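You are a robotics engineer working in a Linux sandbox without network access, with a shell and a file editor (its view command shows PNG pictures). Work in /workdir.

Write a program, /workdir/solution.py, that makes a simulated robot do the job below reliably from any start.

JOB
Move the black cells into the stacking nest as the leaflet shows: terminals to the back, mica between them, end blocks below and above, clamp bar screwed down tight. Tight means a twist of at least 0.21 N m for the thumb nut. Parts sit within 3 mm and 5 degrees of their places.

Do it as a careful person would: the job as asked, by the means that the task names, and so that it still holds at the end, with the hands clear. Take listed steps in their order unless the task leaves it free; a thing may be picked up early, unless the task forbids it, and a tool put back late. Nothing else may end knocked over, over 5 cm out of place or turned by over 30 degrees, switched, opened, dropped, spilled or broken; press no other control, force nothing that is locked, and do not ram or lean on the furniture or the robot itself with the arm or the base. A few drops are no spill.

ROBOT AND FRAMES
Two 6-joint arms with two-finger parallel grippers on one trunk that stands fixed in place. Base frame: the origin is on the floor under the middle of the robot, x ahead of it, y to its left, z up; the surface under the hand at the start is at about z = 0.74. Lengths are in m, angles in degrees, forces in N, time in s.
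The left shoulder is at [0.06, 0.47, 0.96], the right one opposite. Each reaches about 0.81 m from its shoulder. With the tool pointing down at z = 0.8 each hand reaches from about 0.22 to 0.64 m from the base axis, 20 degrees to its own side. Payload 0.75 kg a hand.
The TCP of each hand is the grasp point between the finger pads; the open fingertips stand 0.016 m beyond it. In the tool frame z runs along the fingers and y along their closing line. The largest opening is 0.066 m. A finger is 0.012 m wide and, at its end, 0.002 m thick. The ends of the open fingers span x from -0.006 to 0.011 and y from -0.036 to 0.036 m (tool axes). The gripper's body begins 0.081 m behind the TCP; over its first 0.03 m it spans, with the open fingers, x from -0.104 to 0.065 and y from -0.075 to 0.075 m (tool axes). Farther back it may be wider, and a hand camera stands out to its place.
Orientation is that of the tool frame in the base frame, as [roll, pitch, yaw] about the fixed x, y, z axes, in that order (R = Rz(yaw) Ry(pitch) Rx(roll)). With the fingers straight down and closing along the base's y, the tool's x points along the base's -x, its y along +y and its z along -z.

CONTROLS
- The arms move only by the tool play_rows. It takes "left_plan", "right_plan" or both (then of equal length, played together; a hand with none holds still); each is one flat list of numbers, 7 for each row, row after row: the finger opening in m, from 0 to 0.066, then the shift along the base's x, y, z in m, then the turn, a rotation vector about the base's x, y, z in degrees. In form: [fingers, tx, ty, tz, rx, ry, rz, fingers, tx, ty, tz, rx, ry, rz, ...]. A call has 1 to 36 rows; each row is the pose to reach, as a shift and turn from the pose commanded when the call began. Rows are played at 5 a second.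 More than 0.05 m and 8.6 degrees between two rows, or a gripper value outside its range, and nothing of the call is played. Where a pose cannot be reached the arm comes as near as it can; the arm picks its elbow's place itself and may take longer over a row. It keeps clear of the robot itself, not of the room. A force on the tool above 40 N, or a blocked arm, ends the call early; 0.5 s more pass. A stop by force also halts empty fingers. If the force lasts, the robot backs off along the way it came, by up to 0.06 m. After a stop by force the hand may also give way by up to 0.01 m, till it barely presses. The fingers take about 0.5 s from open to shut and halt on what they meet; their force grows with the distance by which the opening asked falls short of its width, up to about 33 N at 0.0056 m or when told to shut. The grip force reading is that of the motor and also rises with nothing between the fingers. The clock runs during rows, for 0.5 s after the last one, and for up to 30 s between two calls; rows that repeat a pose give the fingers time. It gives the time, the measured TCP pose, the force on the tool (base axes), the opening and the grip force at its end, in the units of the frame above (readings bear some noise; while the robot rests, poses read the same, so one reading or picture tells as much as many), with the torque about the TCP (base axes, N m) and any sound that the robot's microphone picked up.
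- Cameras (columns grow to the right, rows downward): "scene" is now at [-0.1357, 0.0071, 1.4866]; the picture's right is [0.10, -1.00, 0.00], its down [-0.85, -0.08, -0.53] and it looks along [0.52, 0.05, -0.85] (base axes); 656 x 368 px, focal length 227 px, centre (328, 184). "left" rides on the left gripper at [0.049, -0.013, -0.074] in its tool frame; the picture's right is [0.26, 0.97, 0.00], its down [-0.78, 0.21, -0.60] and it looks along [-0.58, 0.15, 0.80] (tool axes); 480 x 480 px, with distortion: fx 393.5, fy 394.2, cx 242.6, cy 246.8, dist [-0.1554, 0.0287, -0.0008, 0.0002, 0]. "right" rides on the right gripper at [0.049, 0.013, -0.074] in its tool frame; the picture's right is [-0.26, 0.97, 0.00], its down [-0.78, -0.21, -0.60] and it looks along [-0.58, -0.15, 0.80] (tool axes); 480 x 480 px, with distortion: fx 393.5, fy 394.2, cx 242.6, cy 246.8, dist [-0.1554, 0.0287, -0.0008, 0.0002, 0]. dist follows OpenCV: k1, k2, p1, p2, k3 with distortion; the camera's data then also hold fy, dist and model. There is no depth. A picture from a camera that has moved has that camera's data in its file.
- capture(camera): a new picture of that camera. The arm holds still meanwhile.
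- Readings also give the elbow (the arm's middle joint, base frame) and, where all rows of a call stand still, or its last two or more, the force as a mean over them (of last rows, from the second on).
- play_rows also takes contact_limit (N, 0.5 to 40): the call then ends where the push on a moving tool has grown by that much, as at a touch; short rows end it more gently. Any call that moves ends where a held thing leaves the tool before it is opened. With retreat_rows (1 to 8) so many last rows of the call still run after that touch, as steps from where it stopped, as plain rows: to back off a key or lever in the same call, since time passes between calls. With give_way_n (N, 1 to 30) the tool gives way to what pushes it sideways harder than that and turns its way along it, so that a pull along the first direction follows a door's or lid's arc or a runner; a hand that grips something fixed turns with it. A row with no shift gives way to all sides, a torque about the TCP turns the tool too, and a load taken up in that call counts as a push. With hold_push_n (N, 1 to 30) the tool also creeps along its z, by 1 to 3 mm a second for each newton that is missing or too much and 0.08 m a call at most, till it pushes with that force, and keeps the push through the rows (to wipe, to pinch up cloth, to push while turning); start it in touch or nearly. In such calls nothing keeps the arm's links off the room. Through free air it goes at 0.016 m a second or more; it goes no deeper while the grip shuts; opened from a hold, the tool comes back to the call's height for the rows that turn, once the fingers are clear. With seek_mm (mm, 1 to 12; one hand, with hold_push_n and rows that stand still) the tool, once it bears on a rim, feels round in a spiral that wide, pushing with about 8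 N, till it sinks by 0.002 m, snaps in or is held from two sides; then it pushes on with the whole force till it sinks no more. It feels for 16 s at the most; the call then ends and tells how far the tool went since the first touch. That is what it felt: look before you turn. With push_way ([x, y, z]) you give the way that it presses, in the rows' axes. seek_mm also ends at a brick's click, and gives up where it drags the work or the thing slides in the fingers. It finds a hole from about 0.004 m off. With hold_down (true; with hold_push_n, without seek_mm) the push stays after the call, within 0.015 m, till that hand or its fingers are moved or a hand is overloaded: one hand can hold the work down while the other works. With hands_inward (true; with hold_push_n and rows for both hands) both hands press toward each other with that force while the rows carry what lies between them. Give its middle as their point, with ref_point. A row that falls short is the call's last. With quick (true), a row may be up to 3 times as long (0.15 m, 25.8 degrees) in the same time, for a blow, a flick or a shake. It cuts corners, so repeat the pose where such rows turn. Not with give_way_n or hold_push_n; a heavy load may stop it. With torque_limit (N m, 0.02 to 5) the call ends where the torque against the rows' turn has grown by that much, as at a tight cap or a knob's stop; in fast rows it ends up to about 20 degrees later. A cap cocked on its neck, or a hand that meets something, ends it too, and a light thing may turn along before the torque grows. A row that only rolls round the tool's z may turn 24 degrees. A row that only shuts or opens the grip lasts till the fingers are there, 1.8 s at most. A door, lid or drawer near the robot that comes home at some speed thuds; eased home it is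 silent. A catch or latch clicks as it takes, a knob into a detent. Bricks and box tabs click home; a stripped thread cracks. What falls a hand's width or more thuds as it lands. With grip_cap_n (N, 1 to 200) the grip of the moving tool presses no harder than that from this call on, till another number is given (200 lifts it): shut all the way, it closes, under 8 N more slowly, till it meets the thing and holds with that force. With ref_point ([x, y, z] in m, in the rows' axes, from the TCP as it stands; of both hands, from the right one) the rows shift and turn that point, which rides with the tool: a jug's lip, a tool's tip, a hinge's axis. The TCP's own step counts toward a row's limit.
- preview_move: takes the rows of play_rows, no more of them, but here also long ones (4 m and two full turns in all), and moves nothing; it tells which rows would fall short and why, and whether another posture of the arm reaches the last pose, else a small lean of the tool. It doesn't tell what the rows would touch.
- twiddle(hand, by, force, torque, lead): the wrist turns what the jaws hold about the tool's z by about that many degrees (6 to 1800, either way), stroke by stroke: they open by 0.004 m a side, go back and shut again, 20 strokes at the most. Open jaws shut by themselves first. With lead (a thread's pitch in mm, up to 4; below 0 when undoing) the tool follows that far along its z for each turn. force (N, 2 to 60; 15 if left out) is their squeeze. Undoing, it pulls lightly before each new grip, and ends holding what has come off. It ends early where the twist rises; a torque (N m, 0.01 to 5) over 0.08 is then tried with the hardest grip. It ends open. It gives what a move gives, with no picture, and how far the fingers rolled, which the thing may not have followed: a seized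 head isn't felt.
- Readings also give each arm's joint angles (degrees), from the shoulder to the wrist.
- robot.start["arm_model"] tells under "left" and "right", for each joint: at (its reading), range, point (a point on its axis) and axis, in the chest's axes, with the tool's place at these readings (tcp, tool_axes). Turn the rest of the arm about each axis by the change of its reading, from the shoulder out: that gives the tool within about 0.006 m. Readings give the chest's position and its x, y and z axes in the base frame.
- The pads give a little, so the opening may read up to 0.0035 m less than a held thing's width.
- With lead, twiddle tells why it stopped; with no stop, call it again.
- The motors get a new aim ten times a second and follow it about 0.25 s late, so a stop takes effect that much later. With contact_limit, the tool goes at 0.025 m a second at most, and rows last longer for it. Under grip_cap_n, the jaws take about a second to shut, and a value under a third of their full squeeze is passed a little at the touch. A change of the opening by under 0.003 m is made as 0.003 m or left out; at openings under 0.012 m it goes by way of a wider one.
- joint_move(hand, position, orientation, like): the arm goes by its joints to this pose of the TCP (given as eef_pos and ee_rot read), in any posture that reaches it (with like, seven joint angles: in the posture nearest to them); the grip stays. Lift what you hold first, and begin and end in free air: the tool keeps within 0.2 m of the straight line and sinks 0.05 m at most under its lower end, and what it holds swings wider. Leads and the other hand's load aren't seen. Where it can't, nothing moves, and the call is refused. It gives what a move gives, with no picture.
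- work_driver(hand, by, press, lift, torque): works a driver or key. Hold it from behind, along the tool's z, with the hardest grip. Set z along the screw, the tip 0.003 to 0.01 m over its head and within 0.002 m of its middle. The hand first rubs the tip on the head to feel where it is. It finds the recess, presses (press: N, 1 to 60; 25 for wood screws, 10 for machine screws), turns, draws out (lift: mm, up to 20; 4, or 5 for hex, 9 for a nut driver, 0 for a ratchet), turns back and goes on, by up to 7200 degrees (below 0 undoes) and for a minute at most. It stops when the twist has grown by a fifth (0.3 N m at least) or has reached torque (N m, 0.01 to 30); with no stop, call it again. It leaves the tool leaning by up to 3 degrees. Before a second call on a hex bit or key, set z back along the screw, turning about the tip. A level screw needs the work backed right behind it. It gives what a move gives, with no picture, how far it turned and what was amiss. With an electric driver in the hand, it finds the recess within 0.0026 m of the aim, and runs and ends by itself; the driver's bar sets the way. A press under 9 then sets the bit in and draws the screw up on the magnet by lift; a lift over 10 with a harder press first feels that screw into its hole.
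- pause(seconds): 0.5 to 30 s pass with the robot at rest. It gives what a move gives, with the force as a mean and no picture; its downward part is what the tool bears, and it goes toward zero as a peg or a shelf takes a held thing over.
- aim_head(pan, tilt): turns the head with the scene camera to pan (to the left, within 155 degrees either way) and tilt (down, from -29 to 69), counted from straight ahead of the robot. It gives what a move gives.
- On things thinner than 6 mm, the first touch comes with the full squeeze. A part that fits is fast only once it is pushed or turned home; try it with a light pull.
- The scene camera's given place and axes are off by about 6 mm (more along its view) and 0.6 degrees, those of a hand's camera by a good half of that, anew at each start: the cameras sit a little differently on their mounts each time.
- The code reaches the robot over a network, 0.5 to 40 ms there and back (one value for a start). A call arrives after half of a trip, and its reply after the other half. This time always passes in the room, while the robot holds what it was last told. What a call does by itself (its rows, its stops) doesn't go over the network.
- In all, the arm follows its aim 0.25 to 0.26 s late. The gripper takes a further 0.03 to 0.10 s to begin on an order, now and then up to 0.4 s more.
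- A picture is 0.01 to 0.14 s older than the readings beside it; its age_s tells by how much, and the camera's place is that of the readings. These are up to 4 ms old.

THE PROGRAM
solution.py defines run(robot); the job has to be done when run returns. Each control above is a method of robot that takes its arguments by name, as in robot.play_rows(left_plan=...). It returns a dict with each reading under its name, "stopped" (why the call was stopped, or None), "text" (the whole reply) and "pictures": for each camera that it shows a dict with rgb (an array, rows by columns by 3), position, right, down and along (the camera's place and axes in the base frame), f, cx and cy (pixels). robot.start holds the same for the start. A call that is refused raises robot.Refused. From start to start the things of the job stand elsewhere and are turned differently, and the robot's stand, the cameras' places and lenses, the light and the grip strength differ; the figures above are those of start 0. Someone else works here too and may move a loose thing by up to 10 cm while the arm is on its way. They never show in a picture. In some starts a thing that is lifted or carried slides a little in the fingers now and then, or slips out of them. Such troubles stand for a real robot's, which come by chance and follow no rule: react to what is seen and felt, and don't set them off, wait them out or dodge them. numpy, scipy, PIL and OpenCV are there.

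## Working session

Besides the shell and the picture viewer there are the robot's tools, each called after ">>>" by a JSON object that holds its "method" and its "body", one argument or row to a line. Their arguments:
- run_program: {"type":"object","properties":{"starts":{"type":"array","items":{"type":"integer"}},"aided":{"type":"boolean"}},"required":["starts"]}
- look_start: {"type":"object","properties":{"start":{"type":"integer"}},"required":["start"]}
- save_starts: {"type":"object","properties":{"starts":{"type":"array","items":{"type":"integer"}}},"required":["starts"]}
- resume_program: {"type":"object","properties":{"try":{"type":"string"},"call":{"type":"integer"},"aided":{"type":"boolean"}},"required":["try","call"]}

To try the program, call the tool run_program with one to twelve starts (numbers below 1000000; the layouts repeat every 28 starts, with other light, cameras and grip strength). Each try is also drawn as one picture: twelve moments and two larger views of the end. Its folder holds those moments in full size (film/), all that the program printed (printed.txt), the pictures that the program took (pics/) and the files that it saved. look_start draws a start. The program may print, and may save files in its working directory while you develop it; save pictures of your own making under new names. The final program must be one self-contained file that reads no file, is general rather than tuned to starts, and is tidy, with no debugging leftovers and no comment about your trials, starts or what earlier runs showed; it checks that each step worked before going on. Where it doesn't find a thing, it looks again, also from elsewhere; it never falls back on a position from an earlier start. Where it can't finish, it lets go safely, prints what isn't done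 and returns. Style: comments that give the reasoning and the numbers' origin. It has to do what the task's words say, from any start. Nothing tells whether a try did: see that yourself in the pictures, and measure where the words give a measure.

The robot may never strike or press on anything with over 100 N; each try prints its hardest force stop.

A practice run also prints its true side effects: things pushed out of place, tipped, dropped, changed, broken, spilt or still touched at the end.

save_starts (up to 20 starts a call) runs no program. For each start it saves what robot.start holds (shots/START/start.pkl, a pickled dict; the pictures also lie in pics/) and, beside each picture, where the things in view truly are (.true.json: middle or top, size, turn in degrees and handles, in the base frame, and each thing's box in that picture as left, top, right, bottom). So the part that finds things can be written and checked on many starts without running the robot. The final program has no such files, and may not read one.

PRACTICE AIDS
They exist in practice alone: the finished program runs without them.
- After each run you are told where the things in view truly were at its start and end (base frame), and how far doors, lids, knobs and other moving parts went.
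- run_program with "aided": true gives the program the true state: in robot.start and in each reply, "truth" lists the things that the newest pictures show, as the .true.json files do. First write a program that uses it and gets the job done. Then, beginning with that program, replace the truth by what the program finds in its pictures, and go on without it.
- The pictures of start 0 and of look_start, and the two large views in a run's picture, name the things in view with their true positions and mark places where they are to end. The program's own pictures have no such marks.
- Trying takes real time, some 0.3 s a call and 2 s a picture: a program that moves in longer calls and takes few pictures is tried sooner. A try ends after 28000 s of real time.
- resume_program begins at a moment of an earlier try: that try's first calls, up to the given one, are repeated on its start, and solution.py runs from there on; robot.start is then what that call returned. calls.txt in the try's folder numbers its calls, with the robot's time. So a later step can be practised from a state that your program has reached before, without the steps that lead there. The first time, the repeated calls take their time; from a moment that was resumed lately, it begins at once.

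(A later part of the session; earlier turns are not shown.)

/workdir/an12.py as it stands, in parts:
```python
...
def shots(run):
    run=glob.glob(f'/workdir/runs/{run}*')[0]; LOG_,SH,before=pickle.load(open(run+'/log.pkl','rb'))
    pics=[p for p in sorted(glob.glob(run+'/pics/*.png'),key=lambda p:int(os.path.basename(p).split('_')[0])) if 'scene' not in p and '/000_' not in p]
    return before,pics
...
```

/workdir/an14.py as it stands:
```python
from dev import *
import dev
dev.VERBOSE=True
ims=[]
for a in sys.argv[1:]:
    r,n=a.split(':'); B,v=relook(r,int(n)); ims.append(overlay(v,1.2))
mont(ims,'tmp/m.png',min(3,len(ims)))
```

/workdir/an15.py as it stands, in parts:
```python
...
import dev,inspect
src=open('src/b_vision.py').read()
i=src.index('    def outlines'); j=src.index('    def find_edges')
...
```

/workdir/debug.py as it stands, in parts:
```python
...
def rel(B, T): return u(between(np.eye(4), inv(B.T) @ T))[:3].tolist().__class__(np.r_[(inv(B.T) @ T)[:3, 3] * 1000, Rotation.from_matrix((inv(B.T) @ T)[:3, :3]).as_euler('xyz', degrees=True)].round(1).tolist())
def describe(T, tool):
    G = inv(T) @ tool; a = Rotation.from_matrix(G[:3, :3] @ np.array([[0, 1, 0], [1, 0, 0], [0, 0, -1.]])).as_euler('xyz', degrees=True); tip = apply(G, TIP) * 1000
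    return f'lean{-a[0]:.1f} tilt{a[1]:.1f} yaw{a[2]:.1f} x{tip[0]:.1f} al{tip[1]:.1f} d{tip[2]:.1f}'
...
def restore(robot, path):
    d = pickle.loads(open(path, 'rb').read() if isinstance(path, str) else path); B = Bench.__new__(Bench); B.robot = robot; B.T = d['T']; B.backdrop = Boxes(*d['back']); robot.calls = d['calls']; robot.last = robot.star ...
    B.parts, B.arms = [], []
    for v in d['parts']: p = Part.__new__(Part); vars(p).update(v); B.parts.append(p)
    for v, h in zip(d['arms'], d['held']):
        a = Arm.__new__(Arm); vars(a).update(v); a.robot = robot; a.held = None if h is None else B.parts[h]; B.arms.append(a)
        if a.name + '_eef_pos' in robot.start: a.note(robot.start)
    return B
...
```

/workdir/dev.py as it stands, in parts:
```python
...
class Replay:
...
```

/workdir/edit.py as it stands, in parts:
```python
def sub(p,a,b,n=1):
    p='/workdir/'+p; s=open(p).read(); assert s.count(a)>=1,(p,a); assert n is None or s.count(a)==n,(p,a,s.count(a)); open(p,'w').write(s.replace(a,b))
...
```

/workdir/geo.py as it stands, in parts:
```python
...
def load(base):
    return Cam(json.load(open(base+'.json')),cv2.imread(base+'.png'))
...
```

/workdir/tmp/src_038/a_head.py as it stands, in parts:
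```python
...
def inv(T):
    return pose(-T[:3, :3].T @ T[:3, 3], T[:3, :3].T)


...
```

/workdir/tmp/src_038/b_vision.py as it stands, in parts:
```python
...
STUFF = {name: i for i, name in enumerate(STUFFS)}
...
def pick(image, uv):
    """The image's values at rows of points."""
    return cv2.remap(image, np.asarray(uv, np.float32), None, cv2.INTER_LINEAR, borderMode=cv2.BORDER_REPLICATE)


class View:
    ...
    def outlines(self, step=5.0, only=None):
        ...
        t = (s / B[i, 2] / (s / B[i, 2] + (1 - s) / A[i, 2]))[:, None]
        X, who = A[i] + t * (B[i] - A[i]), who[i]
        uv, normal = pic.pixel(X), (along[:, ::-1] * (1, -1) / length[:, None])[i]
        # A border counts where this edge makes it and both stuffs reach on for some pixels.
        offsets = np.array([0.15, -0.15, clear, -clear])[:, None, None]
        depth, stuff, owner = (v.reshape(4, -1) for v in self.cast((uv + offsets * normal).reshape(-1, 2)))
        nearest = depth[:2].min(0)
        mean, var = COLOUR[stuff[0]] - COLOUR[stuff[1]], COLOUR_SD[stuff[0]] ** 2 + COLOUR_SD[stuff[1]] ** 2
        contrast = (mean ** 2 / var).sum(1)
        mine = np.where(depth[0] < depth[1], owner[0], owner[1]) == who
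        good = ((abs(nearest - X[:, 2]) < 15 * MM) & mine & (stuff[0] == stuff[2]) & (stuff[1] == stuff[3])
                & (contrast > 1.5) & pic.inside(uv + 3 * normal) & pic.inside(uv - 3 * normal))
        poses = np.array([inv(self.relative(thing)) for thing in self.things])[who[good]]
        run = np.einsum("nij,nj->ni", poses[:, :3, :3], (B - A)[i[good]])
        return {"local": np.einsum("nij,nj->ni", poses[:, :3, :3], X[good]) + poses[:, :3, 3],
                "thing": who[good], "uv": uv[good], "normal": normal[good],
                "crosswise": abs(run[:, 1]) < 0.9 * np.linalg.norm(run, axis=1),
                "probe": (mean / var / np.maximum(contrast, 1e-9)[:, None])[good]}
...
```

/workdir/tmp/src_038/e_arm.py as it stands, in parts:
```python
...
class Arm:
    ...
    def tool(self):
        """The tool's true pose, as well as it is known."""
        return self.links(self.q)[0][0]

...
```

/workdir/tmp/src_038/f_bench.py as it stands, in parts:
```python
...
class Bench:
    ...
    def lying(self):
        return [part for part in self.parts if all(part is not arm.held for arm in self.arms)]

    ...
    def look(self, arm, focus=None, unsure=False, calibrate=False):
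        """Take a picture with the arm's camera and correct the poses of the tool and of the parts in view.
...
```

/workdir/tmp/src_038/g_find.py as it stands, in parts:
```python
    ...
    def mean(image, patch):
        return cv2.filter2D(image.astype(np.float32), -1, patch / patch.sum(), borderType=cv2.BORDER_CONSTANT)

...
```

View /workdir/tmp/m.png

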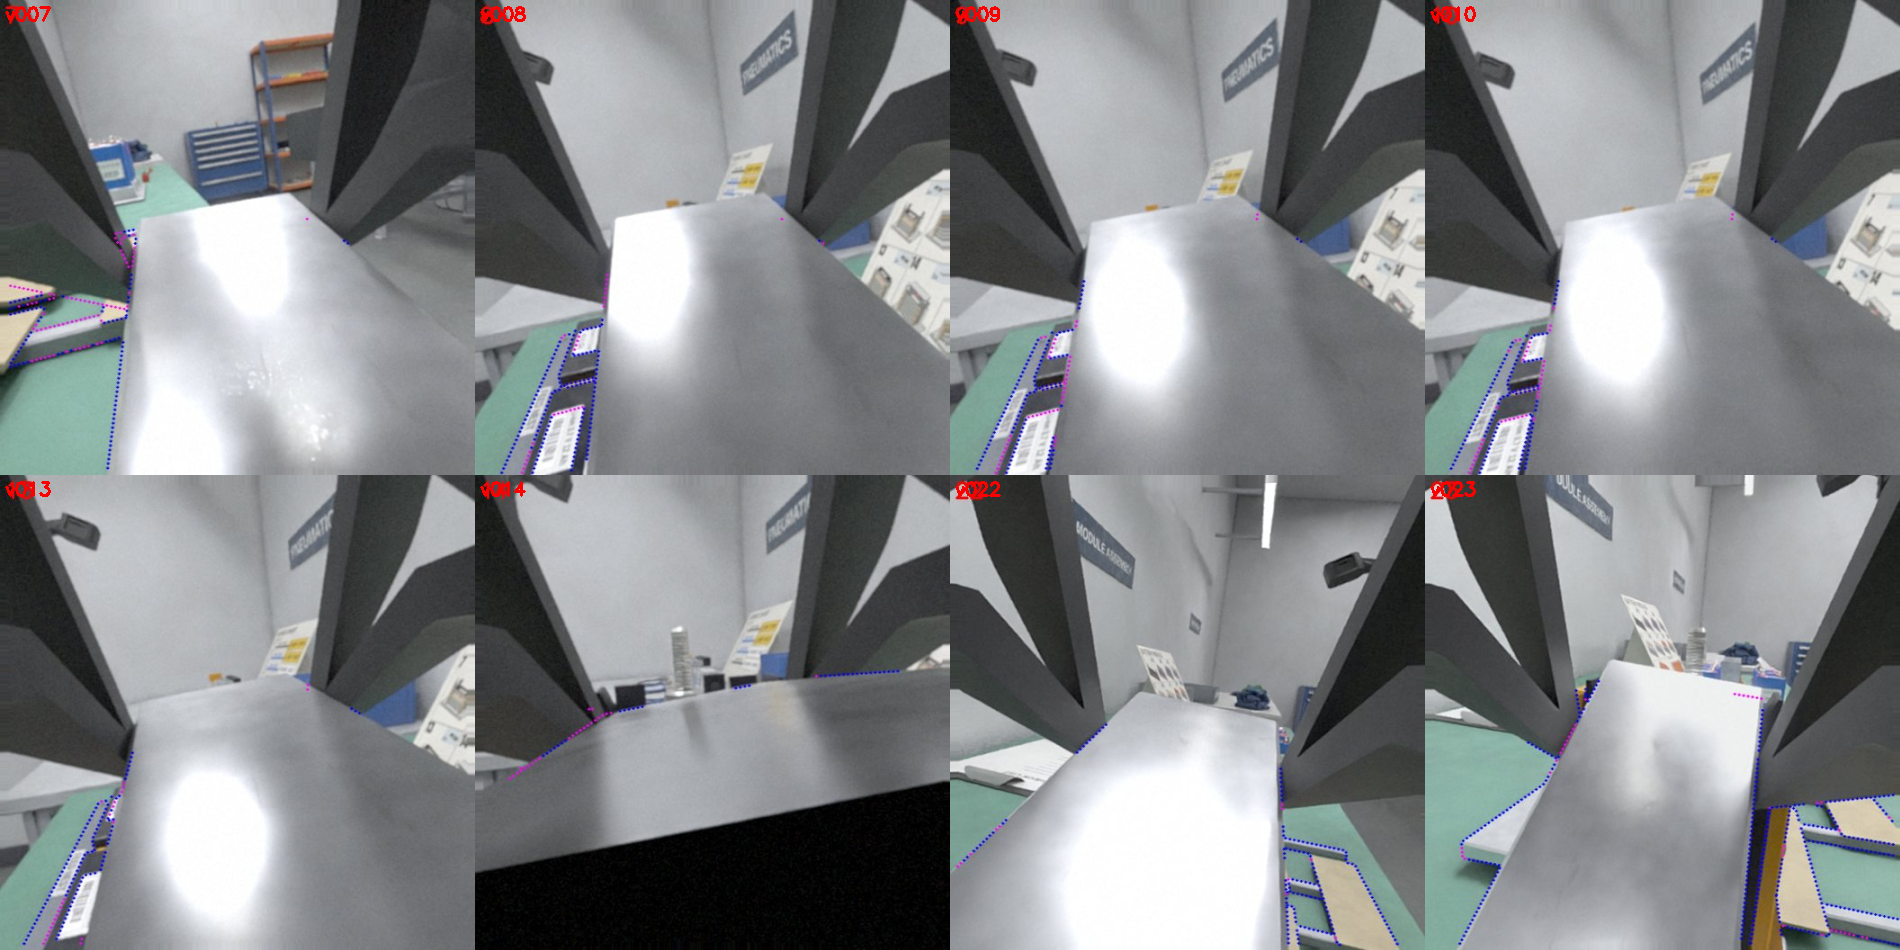

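```bash
cd /workdir && cat an13.py && python3 - <<'E'
from edit import *
sub('src/b_vision.py','''        contrast = (mean ** 2 / var).sum(1)
''','''        # Where a held part shows against the room, the picture itself tells which change of colour to look for.
        afloat = np.array([thing.rides and thing.sd is not None for thing in self.things])[who] & (stuff[:2] == 0).any(0)
        if afloat.any():
            sides = pick(pic.colour, uv[afloat, None] + np.array([[5], [-5]]) * normal[afloat, None])
            mean[afloat], var[afloat] = sides[:, 0] - sides[:, 1], 0.17 ** 2
        contrast = (mean ** 2 / var).sum(1)
''')
E
python3 an14.py 038_start80:7 038_start80:8 038_start80:9 038_start80:10 038_start80:13 038_start80:22 | grep look
```

```text
from an12 import *
import io,contextlib
import dev
SHARES={}
def replay(run, kinds, lo=0, hi=9999, everything=False):
    run=os.path.basename(glob.glob(f'runs/{run}*')[0]); before,pics=shots(run); SH=pickle.load(open(f'runs/{run}/log.pkl','rb'))[1]
    for k,b in enumerate(before):
        d=pickle.loads(b[1])
        if b[3] is None or d['parts'][b[3]]['kind'] not in kinds or not lo<=b[0]<=hi: continue
        B=restore(Replay(pics[k]),b[1]); arm=B.arms[b[2]]; part=B.parts[b[3]]
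        idx=(B.lying()+[arm.held]).index(part); T0=part.T; SLID.clear(); t=time.time()
        with contextlib.redirect_stdout(io.StringIO()): v=B.look(arm,part,b[4],b[5])
        old=SH[b[0]]['things'][idx]; new=v.things[idx]
        dd=u(between(np.eye(4),inv(old[0])@new.T)); dt=u(between(SH[b[0]]['tool'],v.tool))
        SHARES.setdefault(part.kind+('H' if arm.held is part else 'L'),[]).append((old[5]/(old[4]+5),new.share))
        if everything or SLID or (abs(dd)>(1,1,1.5,1,1,1)).any() or abs(dt).max()>0.7:
            print(run[4:],b[0],part.kind,'held' if arm.held is part else 'lies',f'old {old[5]}/{old[4]} new {new.matched}/{new.seen}','d',dd,'tool',abs(dt).max().round(1),[tuple(map(int,s)) for s in SLID],describe(np.eye(4),inv(new.T)) if arm.held is part else '',f'{time.time()-t:.1f}s',flush=True)
if __name__=='__main__':
    for r in sys.argv[2:]:
        r=r.split(':'); replay(r[0],sys.argv[1].split(','),*map(int,r[1:]))
    for k,v in sorted(SHARES.items()): print(k,len(v),np.round(np.mean(v,0)*100),np.round(np.min(v,0)*100))
  look0 c25 right fix 24/57 d=[ 0.1  0.   0.1 -0.   0.   0. ] | 80/91 d=[ 1.5 -2.1  0.8 -0.2 -2.2  0.9]
  look1 c28 right fix 42/44 d=[-1.3 -1.4 -2.  -0.3  0.8 -0.2] | 91/115 d=[-2.6 -1.6 -2.8  0.1  3.9  2. ]
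  look2 c32 right fix 39/41 d=[-0.1 -0.7 -0.5 -0.   0.1 -0.1] | 77/97 d=[-1.1  0.5 -0.2  0.7 -0.3  1.5]
  look3 c36 right fix 38/41 d=[-0.2 -0.5  0.   0.1  0.1 -0. ] | 88/106 d=[-1.2  0.6 -0.1  0.9 -0.3  1.5]
  look4 c47 right fix 37/38 d=[ 0.3 -0.2  0.1  0.  -0.1 -0. ] | 50/71 d=[-0.2  0.1 -0.2 -0.1 -0.  -0.1]
  look5 c82 left fix 44/44 d=[-0.1  0.3 -0.   0.1  0.2  0.1] | 81/95 d=[ 0.2 -0.1  0.2 -0.1 -0.4 -0.1]
```

View /workdir/tmp/m.png

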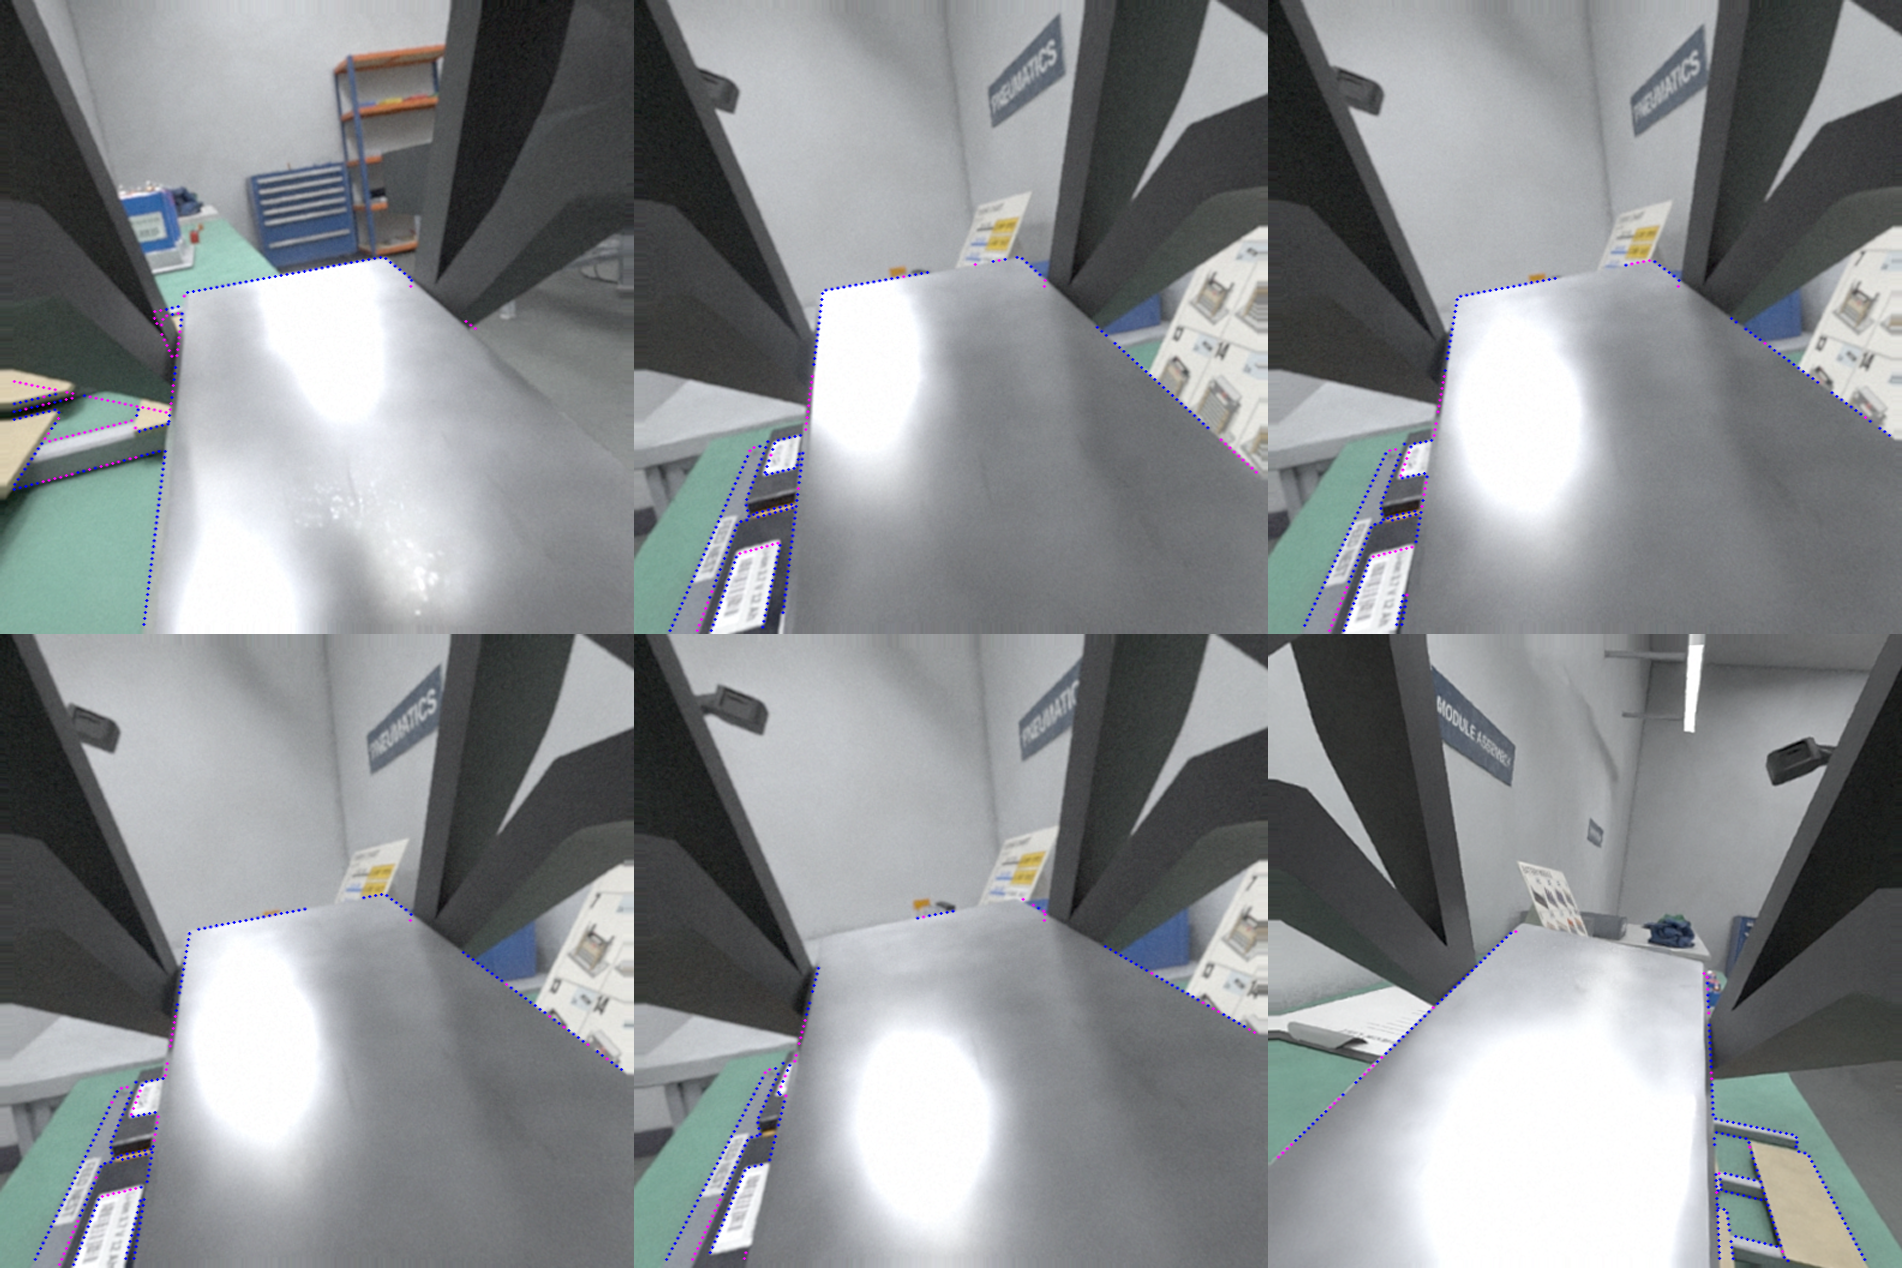

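```bash
cd /workdir && cat > an16.py <<'E'
from an12 import *
import io,contextlib
def chain(run, lo, hi):
    run=os.path.basename(glob.glob(f'runs/{run}*')[0]); before,pics=shots(run); SH=pickle.load(open(f'runs/{run}/log.pkl','rb'))[1]
    last=None
    for k,b in enumerate(before):
        if b[3] is None or not lo<=b[0]<=hi: continue
        B=restore(Replay(pics[k]),b[1]); arm=B.arms[b[2]]; part=B.parts[b[3]]
        if arm.held is not part: last=None; continue
        idx=(B.lying()+[arm.held]).index(part)
        if last is not None and not b[4]: part.T=last
        with contextlib.redirect_stdout(io.StringIO()): v=B.look(arm,part,b[4],b[5])
        last=part.T; old=SH[b[0]]['things'][idx]; new=v.things[idx]
        print(b[0],part.kind,f'old {old[5]}/{old[4]}',describe(np.eye(4),inv(old[0])),f'| new {new.matched}/{new.seen}',describe(np.eye(4),inv(new.T)),rel(B,arm.tool@part.T))
for r in sys.argv[1:]:
    r=r.split(':'); chain(r[0],int(r[1]),int(r[2]))
E
python3 an16.py 038_start80:7:16 038_start80:20:28 038_start80:55:60
```

```text
7 block old 41/50 lean32.8 tilt-0.1 yaw-0.2 x2.0 al-47.0 d-3.6 | new 80/91 lean30.6 tilt0.7 yaw0.7 x2.6 al-47.6 d-5.2 [-171.6, -141.5, 45.4, -7.8, -1.0, -2.2]
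8 block old 28/37 lean32.8 tilt-0.1 yaw-0.2 x2.2 al-47.0 d-3.5 | new 93/117 lean28.7 tilt0.8 yaw1.8 x3.0 al-46.1 d-4.1 [-1.5, -2.0, 178.4, -15.0, 0.9, 176.8]
9 block old 15/30 lean35.2 tilt-0.2 yaw0.9 x3.1 al-47.1 d-3.2 | new 79/98 lean32.6 tilt-0.1 yaw1.5 x3.0 al-45.5 d-4.4 [-3.4, 2.3, 179.3, -12.0, 3.2, 177.3]
10 block old 21/35 lean35.1 tilt-0.2 yaw0.9 x3.0 al-47.1 d-3.3 | new 87/106 lean32.6 tilt-0.1 yaw1.5 x3.1 al-45.5 d-4.3 [-1.1, 3.2, 182.1, -12.3, 3.7, 177.6]
11 block old 14/26 lean35.8 tilt-0.2 yaw1.4 x3.3 al-47.1 d-4.1 | new 66/87 lean35.1 tilt-0.3 yaw1.5 x3.2 al-45.0 d-4.5 [-3.2, 2.0, 173.5, -7.6, 3.5, 178.8]
12 block old 16/27 lean36.4 tilt-0.3 yaw1.8 x3.6 al-47.1 d-4.7 | new 61/82 lean36.7 tilt-0.6 yaw1.3 x3.2 al-45.0 d-4.7 [-0.7, -0.1, 171.6, -6.5, 3.7, 179.5]
13 block old 21/26 lean37.0 tilt-0.3 yaw2.0 x3.6 al-47.1 d-4.5 | new 52/70 lean36.7 tilt-0.6 yaw1.3 x3.1 al-45.0 d-4.7 [-0.9, 3.1, 176.0, -7.6, 4.5, 179.8]
14 block old 36/54 lean49.1 tilt0.5 yaw-1.0 x2.0 al-76.3 d-8.6 | new 68/71 lean50.0 tilt0.0 yaw0.5 x3.1 al-45.0 d-7.7 [0.7, 4.9, 151.6, 7.7, 6.9, -179.5]
15 block old 42/62 lean49.9 tilt-1.2 yaw0.6 x1.3 al-64.3 d-7.3 | new 64/76 lean49.8 tilt-0.0 yaw0.4 x3.1 al-45.0 d-7.6 [-184.6, -56.7, 43.2, 0.7, 0.9, 178.7]
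16 block old 47/57 lean49.8 tilt-1.2 yaw0.6 x1.3 al-64.3 d-7.3 | new 81/84 lean49.7 tilt-0.0 yaw0.4 x3.1 al-45.0 d-7.6 [-184.5, -70.5, 24.3, 0.0, -1.5, -179.7]
20 block old 66/70 lean29.6 tilt0.5 yaw-179.0 x-1.9 al48.0 d-4.0 | new 99/110 lean31.1 tilt0.8 yaw179.6 x0.4 al39.5 d-1.1 [-190.1, -94.6, 39.0, 3.2, 0.4, 178.2]
21 block old 80/81 lean31.0 tilt0.4 yaw-179.7 x0.0 al48.1 d-1.4 | new 111/128 lean31.3 tilt0.8 yaw179.8 x0.4 al39.6 d-1.1 [1.7, 0.1, 164.4, 11.6, 1.7, -177.9]
22 block old 52/57 lean31.0 tilt0.4 yaw-179.7 x-0.0 al48.1 d-1.2 | new 99/115 lean31.2 tilt0.8 yaw179.9 x0.2 al39.6 d-1.1 [-0.6, -12.0, 188.0, 15.9, 4.3, -178.6]
23 block old 85/103 lean4.2 tilt-2.1 yaw180.0 x-0.1 al47.4 d-3.1 | new 119/131 lean4.2 tilt-0.3 yaw180.0 x-0.0 al41.5 d-2.7 [2.9, -12.9, 107.2, 37.2, 5.7, -178.5]
24 block old 56/74 lean2.9 tilt-2.0 yaw-177.1 x-0.3 al32.4 d-1.3 | new 75/105 lean2.9 tilt-2.4 yaw-177.1 x-0.3 al32.4 d-1.4 [-57.8, 7.8, 127.9, 24.7, -10.3, 178.0]
25 block old 134/150 lean-13.5 tilt-0.7 yaw-180.0 x-0.1 al39.8 d-1.9 | new 133/150 lean-13.5 tilt-0.7 yaw-180.0 x-0.1 al39.8 d-2.0 [-107.4, -3.2, 35.8, 17.5, 1.7, 2.7]
26 block old 104/155 lean-11.1 tilt2.3 yaw179.0 x0.4 al38.7 d-0.5 | new 104/155 lean-11.1 tilt2.3 yaw179.0 x0.4 al38.7 d-0.5 [-99.0, -5.1, 111.3, -3.7, 2.2, 5.0]
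27 block old 102/104 lean-13.4 tilt1.6 yaw-179.9 x0.0 al40.0 d-1.5 | new 155/169 lean-14.1 tilt1.5 yaw179.9 x0.0 al40.1 d-1.4 [-188.1, -89.9, 29.7, 3.4, -0.4, -1.1]
28 block old 105/106 lean-13.3 tilt1.6 yaw-179.9 x0.0 al40.2 d-1.5 | new 154/168 lean-14.0 tilt1.4 yaw180.0 x-0.0 al40.3 d-1.3 [-184.9, -91.2, 18.5, 0.7, 0.1, -0.0]
55 block old 126/136 lean29.6 tilt-0.0 yaw-0.8 x-0.1 al-48.8 d-1.4 | new 126/136 lean29.6 tilt-0.0 yaw-0.8 x-0.1 al-48.8 d-1.4 [-161.9, -70.5, 36.6, 1.3, 0.6, 1.1]
56 block old 60/64 lean29.6 tilt-0.0 yaw-0.8 x-0.1 al-48.8 d-1.3 | new 104/122 lean29.6 tilt-0.0 yaw-0.7 x-0.1 al-48.8 d-1.5 [2.3, 3.3, 188.3, -15.4, -4.1, 0.9]
57 block old 68/73 lean30.1 tilt-0.0 yaw-0.6 x-0.0 al-48.8 d-1.5 | new 111/125 lean29.9 tilt0.0 yaw-0.6 x-0.0 al-49.5 d-1.6 [-0.8, 0.7, 184.7, -15.1, -3.6, 0.7]
58 block old 44/60 lean31.2 tilt-0.0 yaw-1.7 x-0.8 al-48.8 d-0.4 | new 115/123 lean29.9 tilt0.0 yaw-0.6 x-0.1 al-49.5 d-1.6 [0.1, -1.9, 183.4, -16.1, -3.5, 1.4]
59 block old 41/53 lean31.8 tilt-0.0 yaw-1.7 x-0.9 al-48.8 d-0.2 | new 113/124 lean30.0 tilt0.0 yaw-0.6 x-0.1 al-49.5 d-1.6 [-0.3, -1.3, 186.0, -17.0, -3.7, 0.3]
60 block old 94/112 lean30.7 tilt0.3 yaw-1.4 x-0.6 al-47.0 d-0.8 | new 117/122 lean29.8 tilt-0.0 yaw-0.6 x-0.0 al-49.4 d-1.5 [0.9, 0.8, 122.7, -14.3, -6.2, 1.3]
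```

```bash
cd /workdir && python3 an14.py 038_start80:17 038_start80:18 038_start80:19 038_start80:20 | cut -c1-150
```

```text
         guess 68 109 -67 [7.6 6.6 2.5 1.  1.9 5.3]
         guess 69 99 -55 [ 3.1  1.2  5.2 -0.2  1.5  3.2]
  look0 c65 right fix 9/45 d=[-1.5 -0.3 -7.6  0.3  0.5  0. ] | 67/96 d=[1.8 3.  1.5 0.7 0.2 3.4]
         guess 75 117 293 [ -3.9 -17.3   1.7  -3.9  -0.4  -5.7]
         guess 69 94 311 [-6.1 -6.3  5.6 -5.2 -0.1 -6.4]
         guess 72 90 320 [-5.8 -3.3  5.  -7.   0.5 -7.5]
  look1 c69 left fix 87/122 d=[-2.6 -0.8 -0.2 -0.2 -0.  -0.4] | 72/80 d=[-7.7 -6.2  0.5 -1.1 -0.1 -6.1]
         guess 75 78 262 [ 0.1 -0.2  0.1  0.2  0.1 -0. ]
  look2 c72 left fix 85/120 d=[-0.3  0.7  0.6  0.1 -0.2 -0.1] | 76/79 d=[ 0.3 -0.2  0.3  0.2  0.  -0.2]
         guess 72 78 220 [ 0.2 -1.1  0.4  0.2 -0.4  1. ]
         guess 98 109 238 [-6.4  0.1  6.5 -0.9  1.1  0.1]
  look3 c76 left fix 51/62 d=[-0.3  0.3  0.3  0.1  0.  -0.1] | 99/110 d=[-6.4 -1.1  6.4 -0.5  1.1  0.3]
```

View /workdir/tmp/m.png

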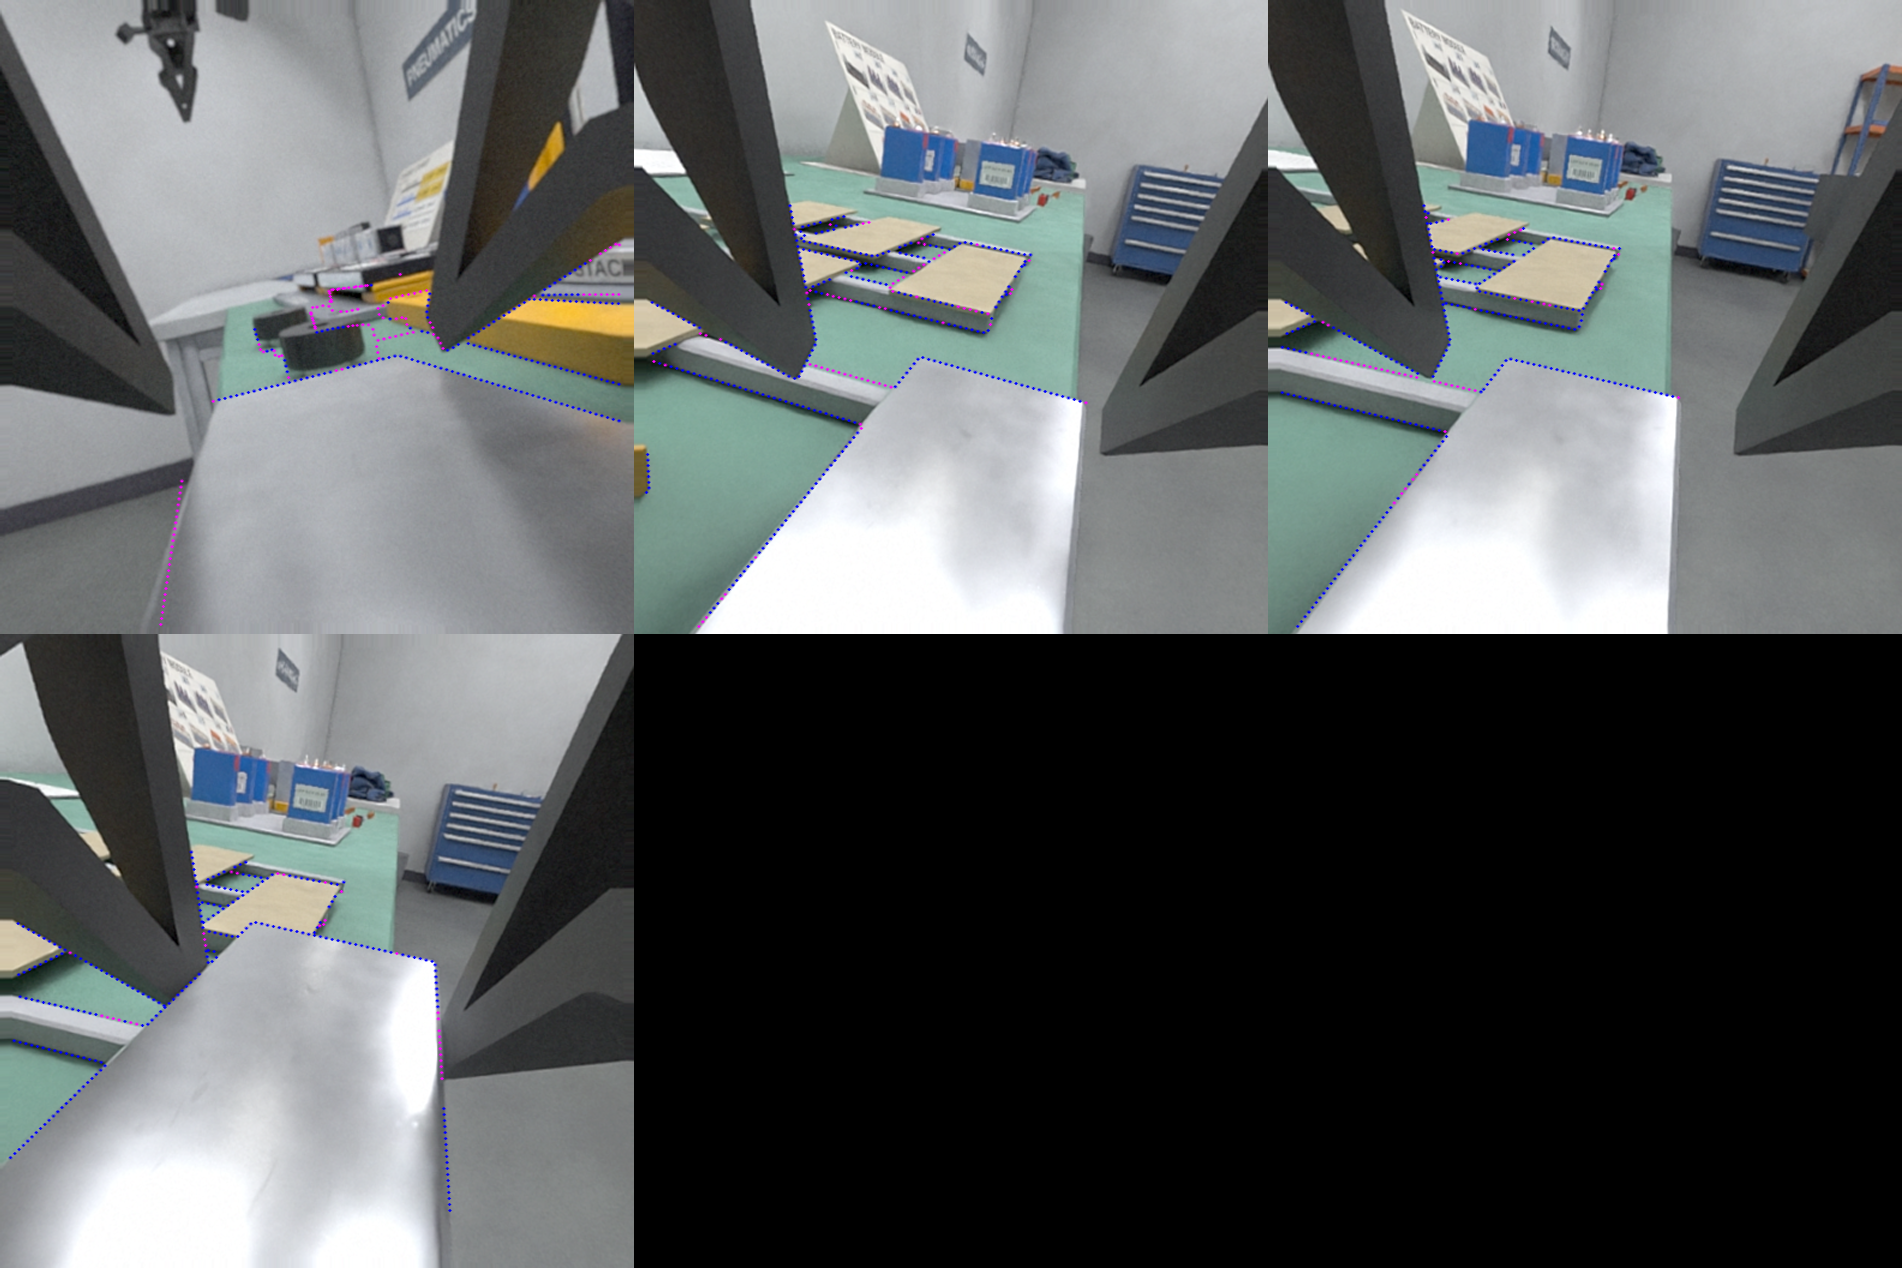

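```bash
cd /workdir && python3 - <<'E'
from edit import *
sub('src/b_vision.py','''        # Where a held part shows against the room, the picture itself tells which change of colour to look for.
        afloat = np.array([thing.rides and thing.sd is not None for thing in self.things])[who] & (stuff[:2] == 0).any(0)
        if afloat.any():
            sides = pick(pic.colour, uv[afloat, None] + np.array([[5], [-5]]) * normal[afloat, None])
            mean[afloat], var[afloat] = sides[:, 0] - sides[:, 1], 0.17 ** 2
''','''        # Where a part shows against the room, a close picture itself tells which change of colour to look for.
        bare = np.array([thing.sd is not None for thing in self.things])[who] & (stuff[:2] == STUFF["unknown"]).any(0)
        if pic.scale == 1 and bare.any():
            sides = pick(pic.colour, uv[bare, None] + np.array([[5], [-5]]) * normal[bare, None])
            mean[bare], var[bare] = sides[:, 0] - sides[:, 1], 0.17 ** 2
''')
E
python3 an14.py 038_start80:18 038_start80:19 | cut -c1-150
(OMP_NUM_THREADS=1 timeout 560 python3 an13.py block,bar,cell,mica,nut 038_start80 038_start81 > tmp/r1.txt 2>&1 &
OMP_NUM_THREADS=1 timeout 560 python3 an13.py block,bar,cell,mica,nut 038_start74 038_start83 > tmp/r2.txt 2>&1; wait); cat tmp/r1.txt tmp/r2.txt | cut -c1-190
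```

```text
         guess 75 117 323 [ -3.9 -17.2   1.7  -3.9  -0.4  -5.7]
         guess 71 88 327 [-6.2 -6.2  5.6 -5.2 -0.1 -6.4]
         guess 75 91 346 [-5.8 -3.3  5.  -7.   0.5 -7.5]
  look0 c69 left fix 90/122 d=[-3.  -0.3  0.3 -0.2  0.1 -0.4] | 67/81 d=[-7.1 -3.5  3.  -8.2  0.5 -7.4]
         guess 75 78 278 [ 0.1 -0.2  0.1  0.2  0.1 -0. ]
  look1 c72 left fix 84/120 d=[-0.3  0.7  0.6  0.1 -0.2 -0.1] | 76/79 d=[ 0.3 -0.3  0.3  0.2  0.  -0.2]
start80 7 block held old 41/50 new 80/91 d [ 0.1  0.8 -0.3 -2.3 -0.7 -0.8] tool 0.0 [(0, 0, 0)] lean30.6 tilt0.7 yaw0.7 x2.6 al-47.6 d-5.2 0.5s
start80 8 block held old 28/37 new 90/114 d [ 0.8 -0.6 -2.7 -4.1 -0.9 -2. ] tool 0.2 [(0, 1, 50)] lean28.7 tilt0.8 yaw1.8 x3.0 al-46.1 d-4.1 1.0s
start80 9 block held old 15/30 new 77/97 d [ 0.5 -0.8 -0.9 -2.6 -0.4 -0.5] tool 0.1 [(0, 0, 0)] lean32.6 tilt0.2 yaw1.5 x3.0 al-46.1 d-4.5 0.7s
start80 10 block held old 21/35 new 88/106 d [ 0.5 -0.9 -0.9 -2.6 -0.3 -0.6] tool 0.1 [(0, 0, 0)] lean32.6 tilt0.0 yaw1.5 x3.0 al-46.0 d-4.4 0.7s
start80 11 block held old 14/26 new 65/86 d [ 0.2 -1.5 -0.1 -0.8 -0.1  0. ] tool 0.0 [(0, 0, 0)] lean35.0 tilt-0.1 yaw1.4 x3.2 al-45.5 d-4.6 1.7s
start80 12 block held old 16/27 new 61/85 d [ 0.  -1.4  0.2  0.2  0.2  0.6] tool 0.1 [(0, 0, 0)] lean36.6 tilt-0.5 yaw1.2 x3.1 al-45.8 d-4.8 1.7s
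start80 13 block held old 21/26 new 49/70 d [-0.  -0.   0.  -0.6 -0.   0.3] tool 0.1 [(0, 0, 0)] lean36.4 tilt-0.3 yaw1.7 x3.4 al-47.1 d-5.0 1.6s
start80 14 block held old 36/54 new 0/0 d [  2.9 -29.9   0.7   5.9   0.4  -1. ] tool 0.8 [(0, 0, 0)] lean55.0 tilt-0.0 yaw0.0 x0.0 al-47.1 d-4.5 1.5s
start80 15 block held old 42/62 new 50/68 d [-4.7 11.3  0.4 -0.4 -2.8  0.2] tool 1.7 [(1, 7, 12)] lean49.5 tilt1.6 yaw0.4 x5.4 al-75.6 d-8.4 1.7s
start80 16 block held old 47/57 new 75/87 d [-1.5 -0.7 -0.1 -0.8 -1.1 -1.1] tool 0.8 [] lean49.0 tilt-0.1 yaw1.6 x3.8 al-63.5 d-8.2 0.4s
start80 18 block lies old 72/80 new 67/81 d [-0.5 -2.8 -0.8  2.3 -0.9 -1.3] tool 0.5 []  0.3s
start80 20 block held old 66/70 new 99/110 d [-1.4  8.6 -2.  -1.5  0.3  1.3] tool 0.1 [] lean31.1 tilt0.8 yaw179.6 x0.4 al39.5 d-1.1 0.2s
start80 21 block held old 80/81 new 116/127 d [-0.   5.1  0.   0.8 -0.2 -0.1] tool 0.1 [(0, 0, 0)] lean30.3 tilt0.2 yaw-179.6 x-0.0 al43.0 d-2.0 0.7s
start80 22 block held old 52/57 new 81/95 d [ 0.  -0.1 -0.1  0.3  0.   0.1] tool 0.0 [(0, 0, 0)] lean30.7 tilt0.4 yaw-179.8 x0.0 al48.2 d-1.4 0.5s
start80 23 block held old 85/103 new 119/132 d [-0.   5.9 -0.4  0.1  1.7 -0. ] tool 0.0 [(-7, 0, 2)] lean4.1 tilt-0.4 yaw180.0 x-0.0 al41.6 d-2.7 1.1s
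start80 25 block held old 134/150 new 134/150 d [0. 0. 0. 0. 0. 0.] tool 0.0 [(2, 17, 2)] lean-13.5 tilt-0.7 yaw-180.0 x-0.1 al39.8 d-1.9 1.1s
start80 40 block held old 69/70 new 102/107 d [-1.  -0.6  0.9  0.9 -0.3  0.9] tool 0.0 [] lean36.0 tilt-0.2 yaw-1.1 x-0.4 al-46.2 d-5.5 0.2s
start80 44 block lies old 0/82 new 0/81 d [ 0. -0.  0. -0. -0. -0.] tool 0.6 [(-30, 0, 82)]  0.6s
start80 56 block held old 60/64 new 104/122 d [ 0.1  0.   0.2 -0.  -0.  -0. ] tool 0.0 [(0, 1, 24)] lean29.6 tilt-0.0 yaw-0.7 x-0.1 al-48.8 d-1.5 0.5s
start80 57 block held old 68/73 new 110/124 d [ 0.   0.7  0.  -0.1 -0.   0. ] tool 0.0 [(0, 1, 24)] lean29.9 tilt0.0 yaw-0.6 x-0.0 al-49.5 d-1.6 0.5s
start80 58 block held old 44/60 new 117/124 d [ 0.1  0.1  0.  -1.2 -0.  -1. ] tool 0.0 [(0, 1, 24)] lean30.1 tilt0.0 yaw-0.6 x-0.1 al-48.9 d-1.4 0.5s
start80 59 block held old 41/53 new 92/121 d [-0.  -0.4  0.1 -1.1  0.1 -0.3] tool 0.0 [(0, 1, 24)] lean30.7 tilt-0.0 yaw-1.4 x-0.5 al-48.5 d-1.3 0.5s
start80 73 mica held old 40/43 new 81/101 d [-0.5  0.2  1.7  2.8 -0.1  0.8] tool 0.0 [(0, 0, 0)] lean29.7 tilt0.1 yaw0.2 x2.9 al-48.1 d-4.2 0.8s
start80 74 mica held old 35/36 new 79/85 d [-0.4  0.5  1.3  2.4 -0.3  0.7] tool 0.0 [(0, 0, 0)] lean29.3 tilt0.3 yaw0.1 x2.8 al-48.4 d-4.2 0.8s
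start81 19 block held old 45/58 new 111/129 d [ 1.  -1.   0.4 -0.6  0.3 -0.2] tool 0.0 [(-3, 1, -4)] lean29.8 tilt-0.1 yaw0.4 x0.0 al-46.8 d-1.6 0.5s
start81 54 mica held old 142/143 new 180/180 d [-0.  -0.9  0.1  0.  -0.3 -0. ] tool 0.0 [(0, 0, 0)] lean3.1 tilt0.2 yaw-0.1 x0.1 al-18.2 d-5.1 0.5s
start81 95 mica held old 151/151 new 194/194 d [-0.   0.7  0.   0.  -0.   0. ] tool 0.0 [(0, 0, 0)] lean-0.2 tilt-0.1 yaw179.9 x-0.1 al-1.4 d-4.6 0.5s
start81 136 block held old 155/161 new 155/161 d [0. 0. 0. 0. 0. 0.] tool 0.0 [(1, 30, -4)] lean0.1 tilt-0.8 yaw0.5 x0.0 al-0.2 d-3.5 0.7s
start81 137 block held old 118/123 new 118/123 d [0. 0. 0. 0. 0. 0.] tool 0.0 [(0, 25, -8)] lean-0.2 tilt-0.6 yaw0.2 x-0.1 al-0.1 d-0.6 1.2s
start81 142 block lies old 81/105 new 81/105 d [0. 0. 0. 0. 0. 0.] tool 0.0 [(1, 21, -92)]  1.3s
barH 12 [86. 86.] [74. 74.]
barL 8 [93. 93.] [85. 85.]
blockH 43 [77. 79.] [43.  0.]
blockL 35 [83. 83.] [0. 0.]
cellH 66 [78. 78.] [69. 69.]
cellL 68 [82. 82.] [71. 71.]
micaH 43 [92. 92.] [77. 76.]
micaL 39 [94. 94.] [70. 68.]
nutH 33 [84. 84.] [68. 68.]
nutL 75 [81. 82.] [63. 63.]
start74 41 cell held old 188/277 new 243/313 d [-0.2  0.1  0.  -0.6  1.7 -0.1] tool 0.0 [] lean3.2 tilt-0.5 yaw-178.9 x-0.0 al23.4 d-4.2 0.4s
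start74 100 mica held old 197/198 new 197/198 d [0. 0. 0. 0. 0. 0.] tool 0.0 [(0, 0, 0)] lean-36.0 tilt-0.6 yaw179.9 x-0.1 al-10.5 d-4.8 0.7s
start74 101 mica held old 185/194 new 185/194 d [0. 0. 0. 0. 0. 0.] tool 0.0 [(0, 0, 0)] lean-36.2 tilt-0.6 yaw179.9 x-0.1 al-10.5 d-5.1 1.1s
start74 102 mica held old 167/190 new 167/190 d [0. 0. 0. 0. 0. 0.] tool 0.0 [(0, 0, 0)] lean-36.8 tilt-0.6 yaw180.0 x-0.2 al-10.6 d-5.3 1.1s
start74 103 mica held old 179/193 new 179/193 d [0. 0. 0. 0. 0. 0.] tool 0.0 [(0, 0, 0)] lean-36.3 tilt-0.6 yaw179.9 x-0.1 al-10.5 d-5.0 1.2s
start74 114 block held old 175/222 new 175/222 d [0. 0. 0. 0. 0. 0.] tool 0.0 [(-8, -7, -14)] lean-38.0 tilt-0.3 yaw-8.3 x2.3 al-1.8 d-2.1 0.7s
start74 116 block held old 126/133 new 126/133 d [0. 0. 0. 0. 0. 0.] tool 0.0 [(0, 18, -2)] lean-38.3 tilt-0.4 yaw-8.3 x2.0 al-1.9 d-2.7 1.5s
start74 117 block held old 125/131 new 125/131 d [0. 0. 0. 0. 0. 0.] tool 0.0 [(-5, 14, -8)] lean-35.1 tilt-0.4 yaw-6.9 x1.9 al7.2 d-3.2 1.6s
start74 118 block held old 143/156 new 143/156 d [0. 0. 0. 0. 0. 0.] tool 0.0 [(-13, 1, 2)] lean-34.2 tilt-0.7 yaw-6.0 x1.7 al4.0 d-3.1 1.3s
start74 119 block held old 140/165 new 140/165 d [0. 0. 0. 0. 0. 0.] tool 0.0 [(-15, 0, 8)] lean-34.2 tilt-0.7 yaw-5.9 x1.7 al4.0 d-3.1 1.3s
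start74 120 block held old 156/170 new 156/170 d [0. 0. 0. 0. 0. 0.] tool 0.0 [(-13, 17, 4)] lean-33.2 tilt-0.9 yaw-5.7 x1.7 al-0.2 d-3.3 1.5s
start74 121 block held old 148/178 new 148/178 d [0. 0. 0. 0. 0. 0.] tool 0.0 [(-12, 0, 6)] lean-33.2 tilt-0.9 yaw-5.7 x1.7 al-0.2 d-3.3 1.3s
start74 124 block held old 131/161 new 131/161 d [0. 0. 0. 0. 0. 0.] tool 0.0 [(-2, 6, -8)] lean-28.2 tilt-0.5 yaw-3.0 x1.3 al2.5 d-4.2 1.5s
start74 125 block held old 138/148 new 138/148 d [0. 0. 0. 0. 0. 0.] tool 0.0 [(0, 24, -2)] lean-28.3 tilt-0.5 yaw-3.1 x1.3 al2.5 d-4.1 1.4s
start74 126 block held old 121/144 new 121/144 d [0. 0. 0. 0. 0. 0.] tool 0.0 [(-3, 6, -6)] lean-28.4 tilt-0.5 yaw-2.6 x1.3 al8.6 d-4.3 1.4s
start74 127 block held old 163/203 new 163/203 d [0. 0. 0. 0. 0. 0.] tool 0.0 [(-20, 0, -8)] lean-28.3 tilt-0.4 yaw-2.5 x1.4 al8.6 d-3.9 0.8s
start74 128 block lies old 133/150 new 133/150 d [0. 0. 0. 0. 0. 0.] tool 0.0 [(-36, 23, 10)]  0.9s
start74 132 block held old 122/188 new 122/188 d [0. 0. 0. 0. 0. 0.] tool 0.0 [(-11, 0, 14)] lean-27.4 tilt0.2 yaw-179.9 x-0.0 al1.7 d-5.8 2.8s
start74 133 block held old 124/186 new 124/186 d [0. 0. 0. 0. 0. 0.] tool 0.0 [(-16, 0, 14)] lean-27.4 tilt0.2 yaw-179.9 x-0.0 al1.8 d-5.8 3.0s
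start74 135 block lies old 121/151 new 121/151 d [0. 0. 0. 0. 0. 0.] tool 0.0 [(3, 5, -2)]  1.3s
start83 83 mica held old 138/140 new 168/169 d [ 0.  -1.6 -0.  -0.   0.1  0. ] tool 0.0 [(0, 0, 0)] lean-0.2 tilt0.1 yaw-0.1 x0.1 al1.5 d-3.0 0.4s
start83 163 block held old 98/143 new 98/143 d [0. 0. 0. 0. 0. 0.] tool 0.0 [(0, 25, -8)] lean-1.6 tilt0.8 yaw-0.3 x0.1 al3.8 d2.0 2.6s
start83 174 bar lies old 166/170 new 166/170 d [0. 0. 0. 0. 0. 0.] tool 0.0 [(3, 8, 60)]  1.3s
barH 8 [90. 90.] [81. 81.]
barL 8 [92. 92.] [87. 87.]
blockH 37 [84. 84.] [58. 58.]
blockL 23 [89. 89.] [74. 74.]
cellH 52 [79. 79.] [67. 70.]
cellL 41 [86. 86.] [78. 78.]
micaH 63 [95. 95.] [83. 85.]
micaL 65 [95. 95.] [79. 79.]
nutH 18 [87. 87.] [81. 81.]
nutL 52 [83. 83.] [60. 53.]
```

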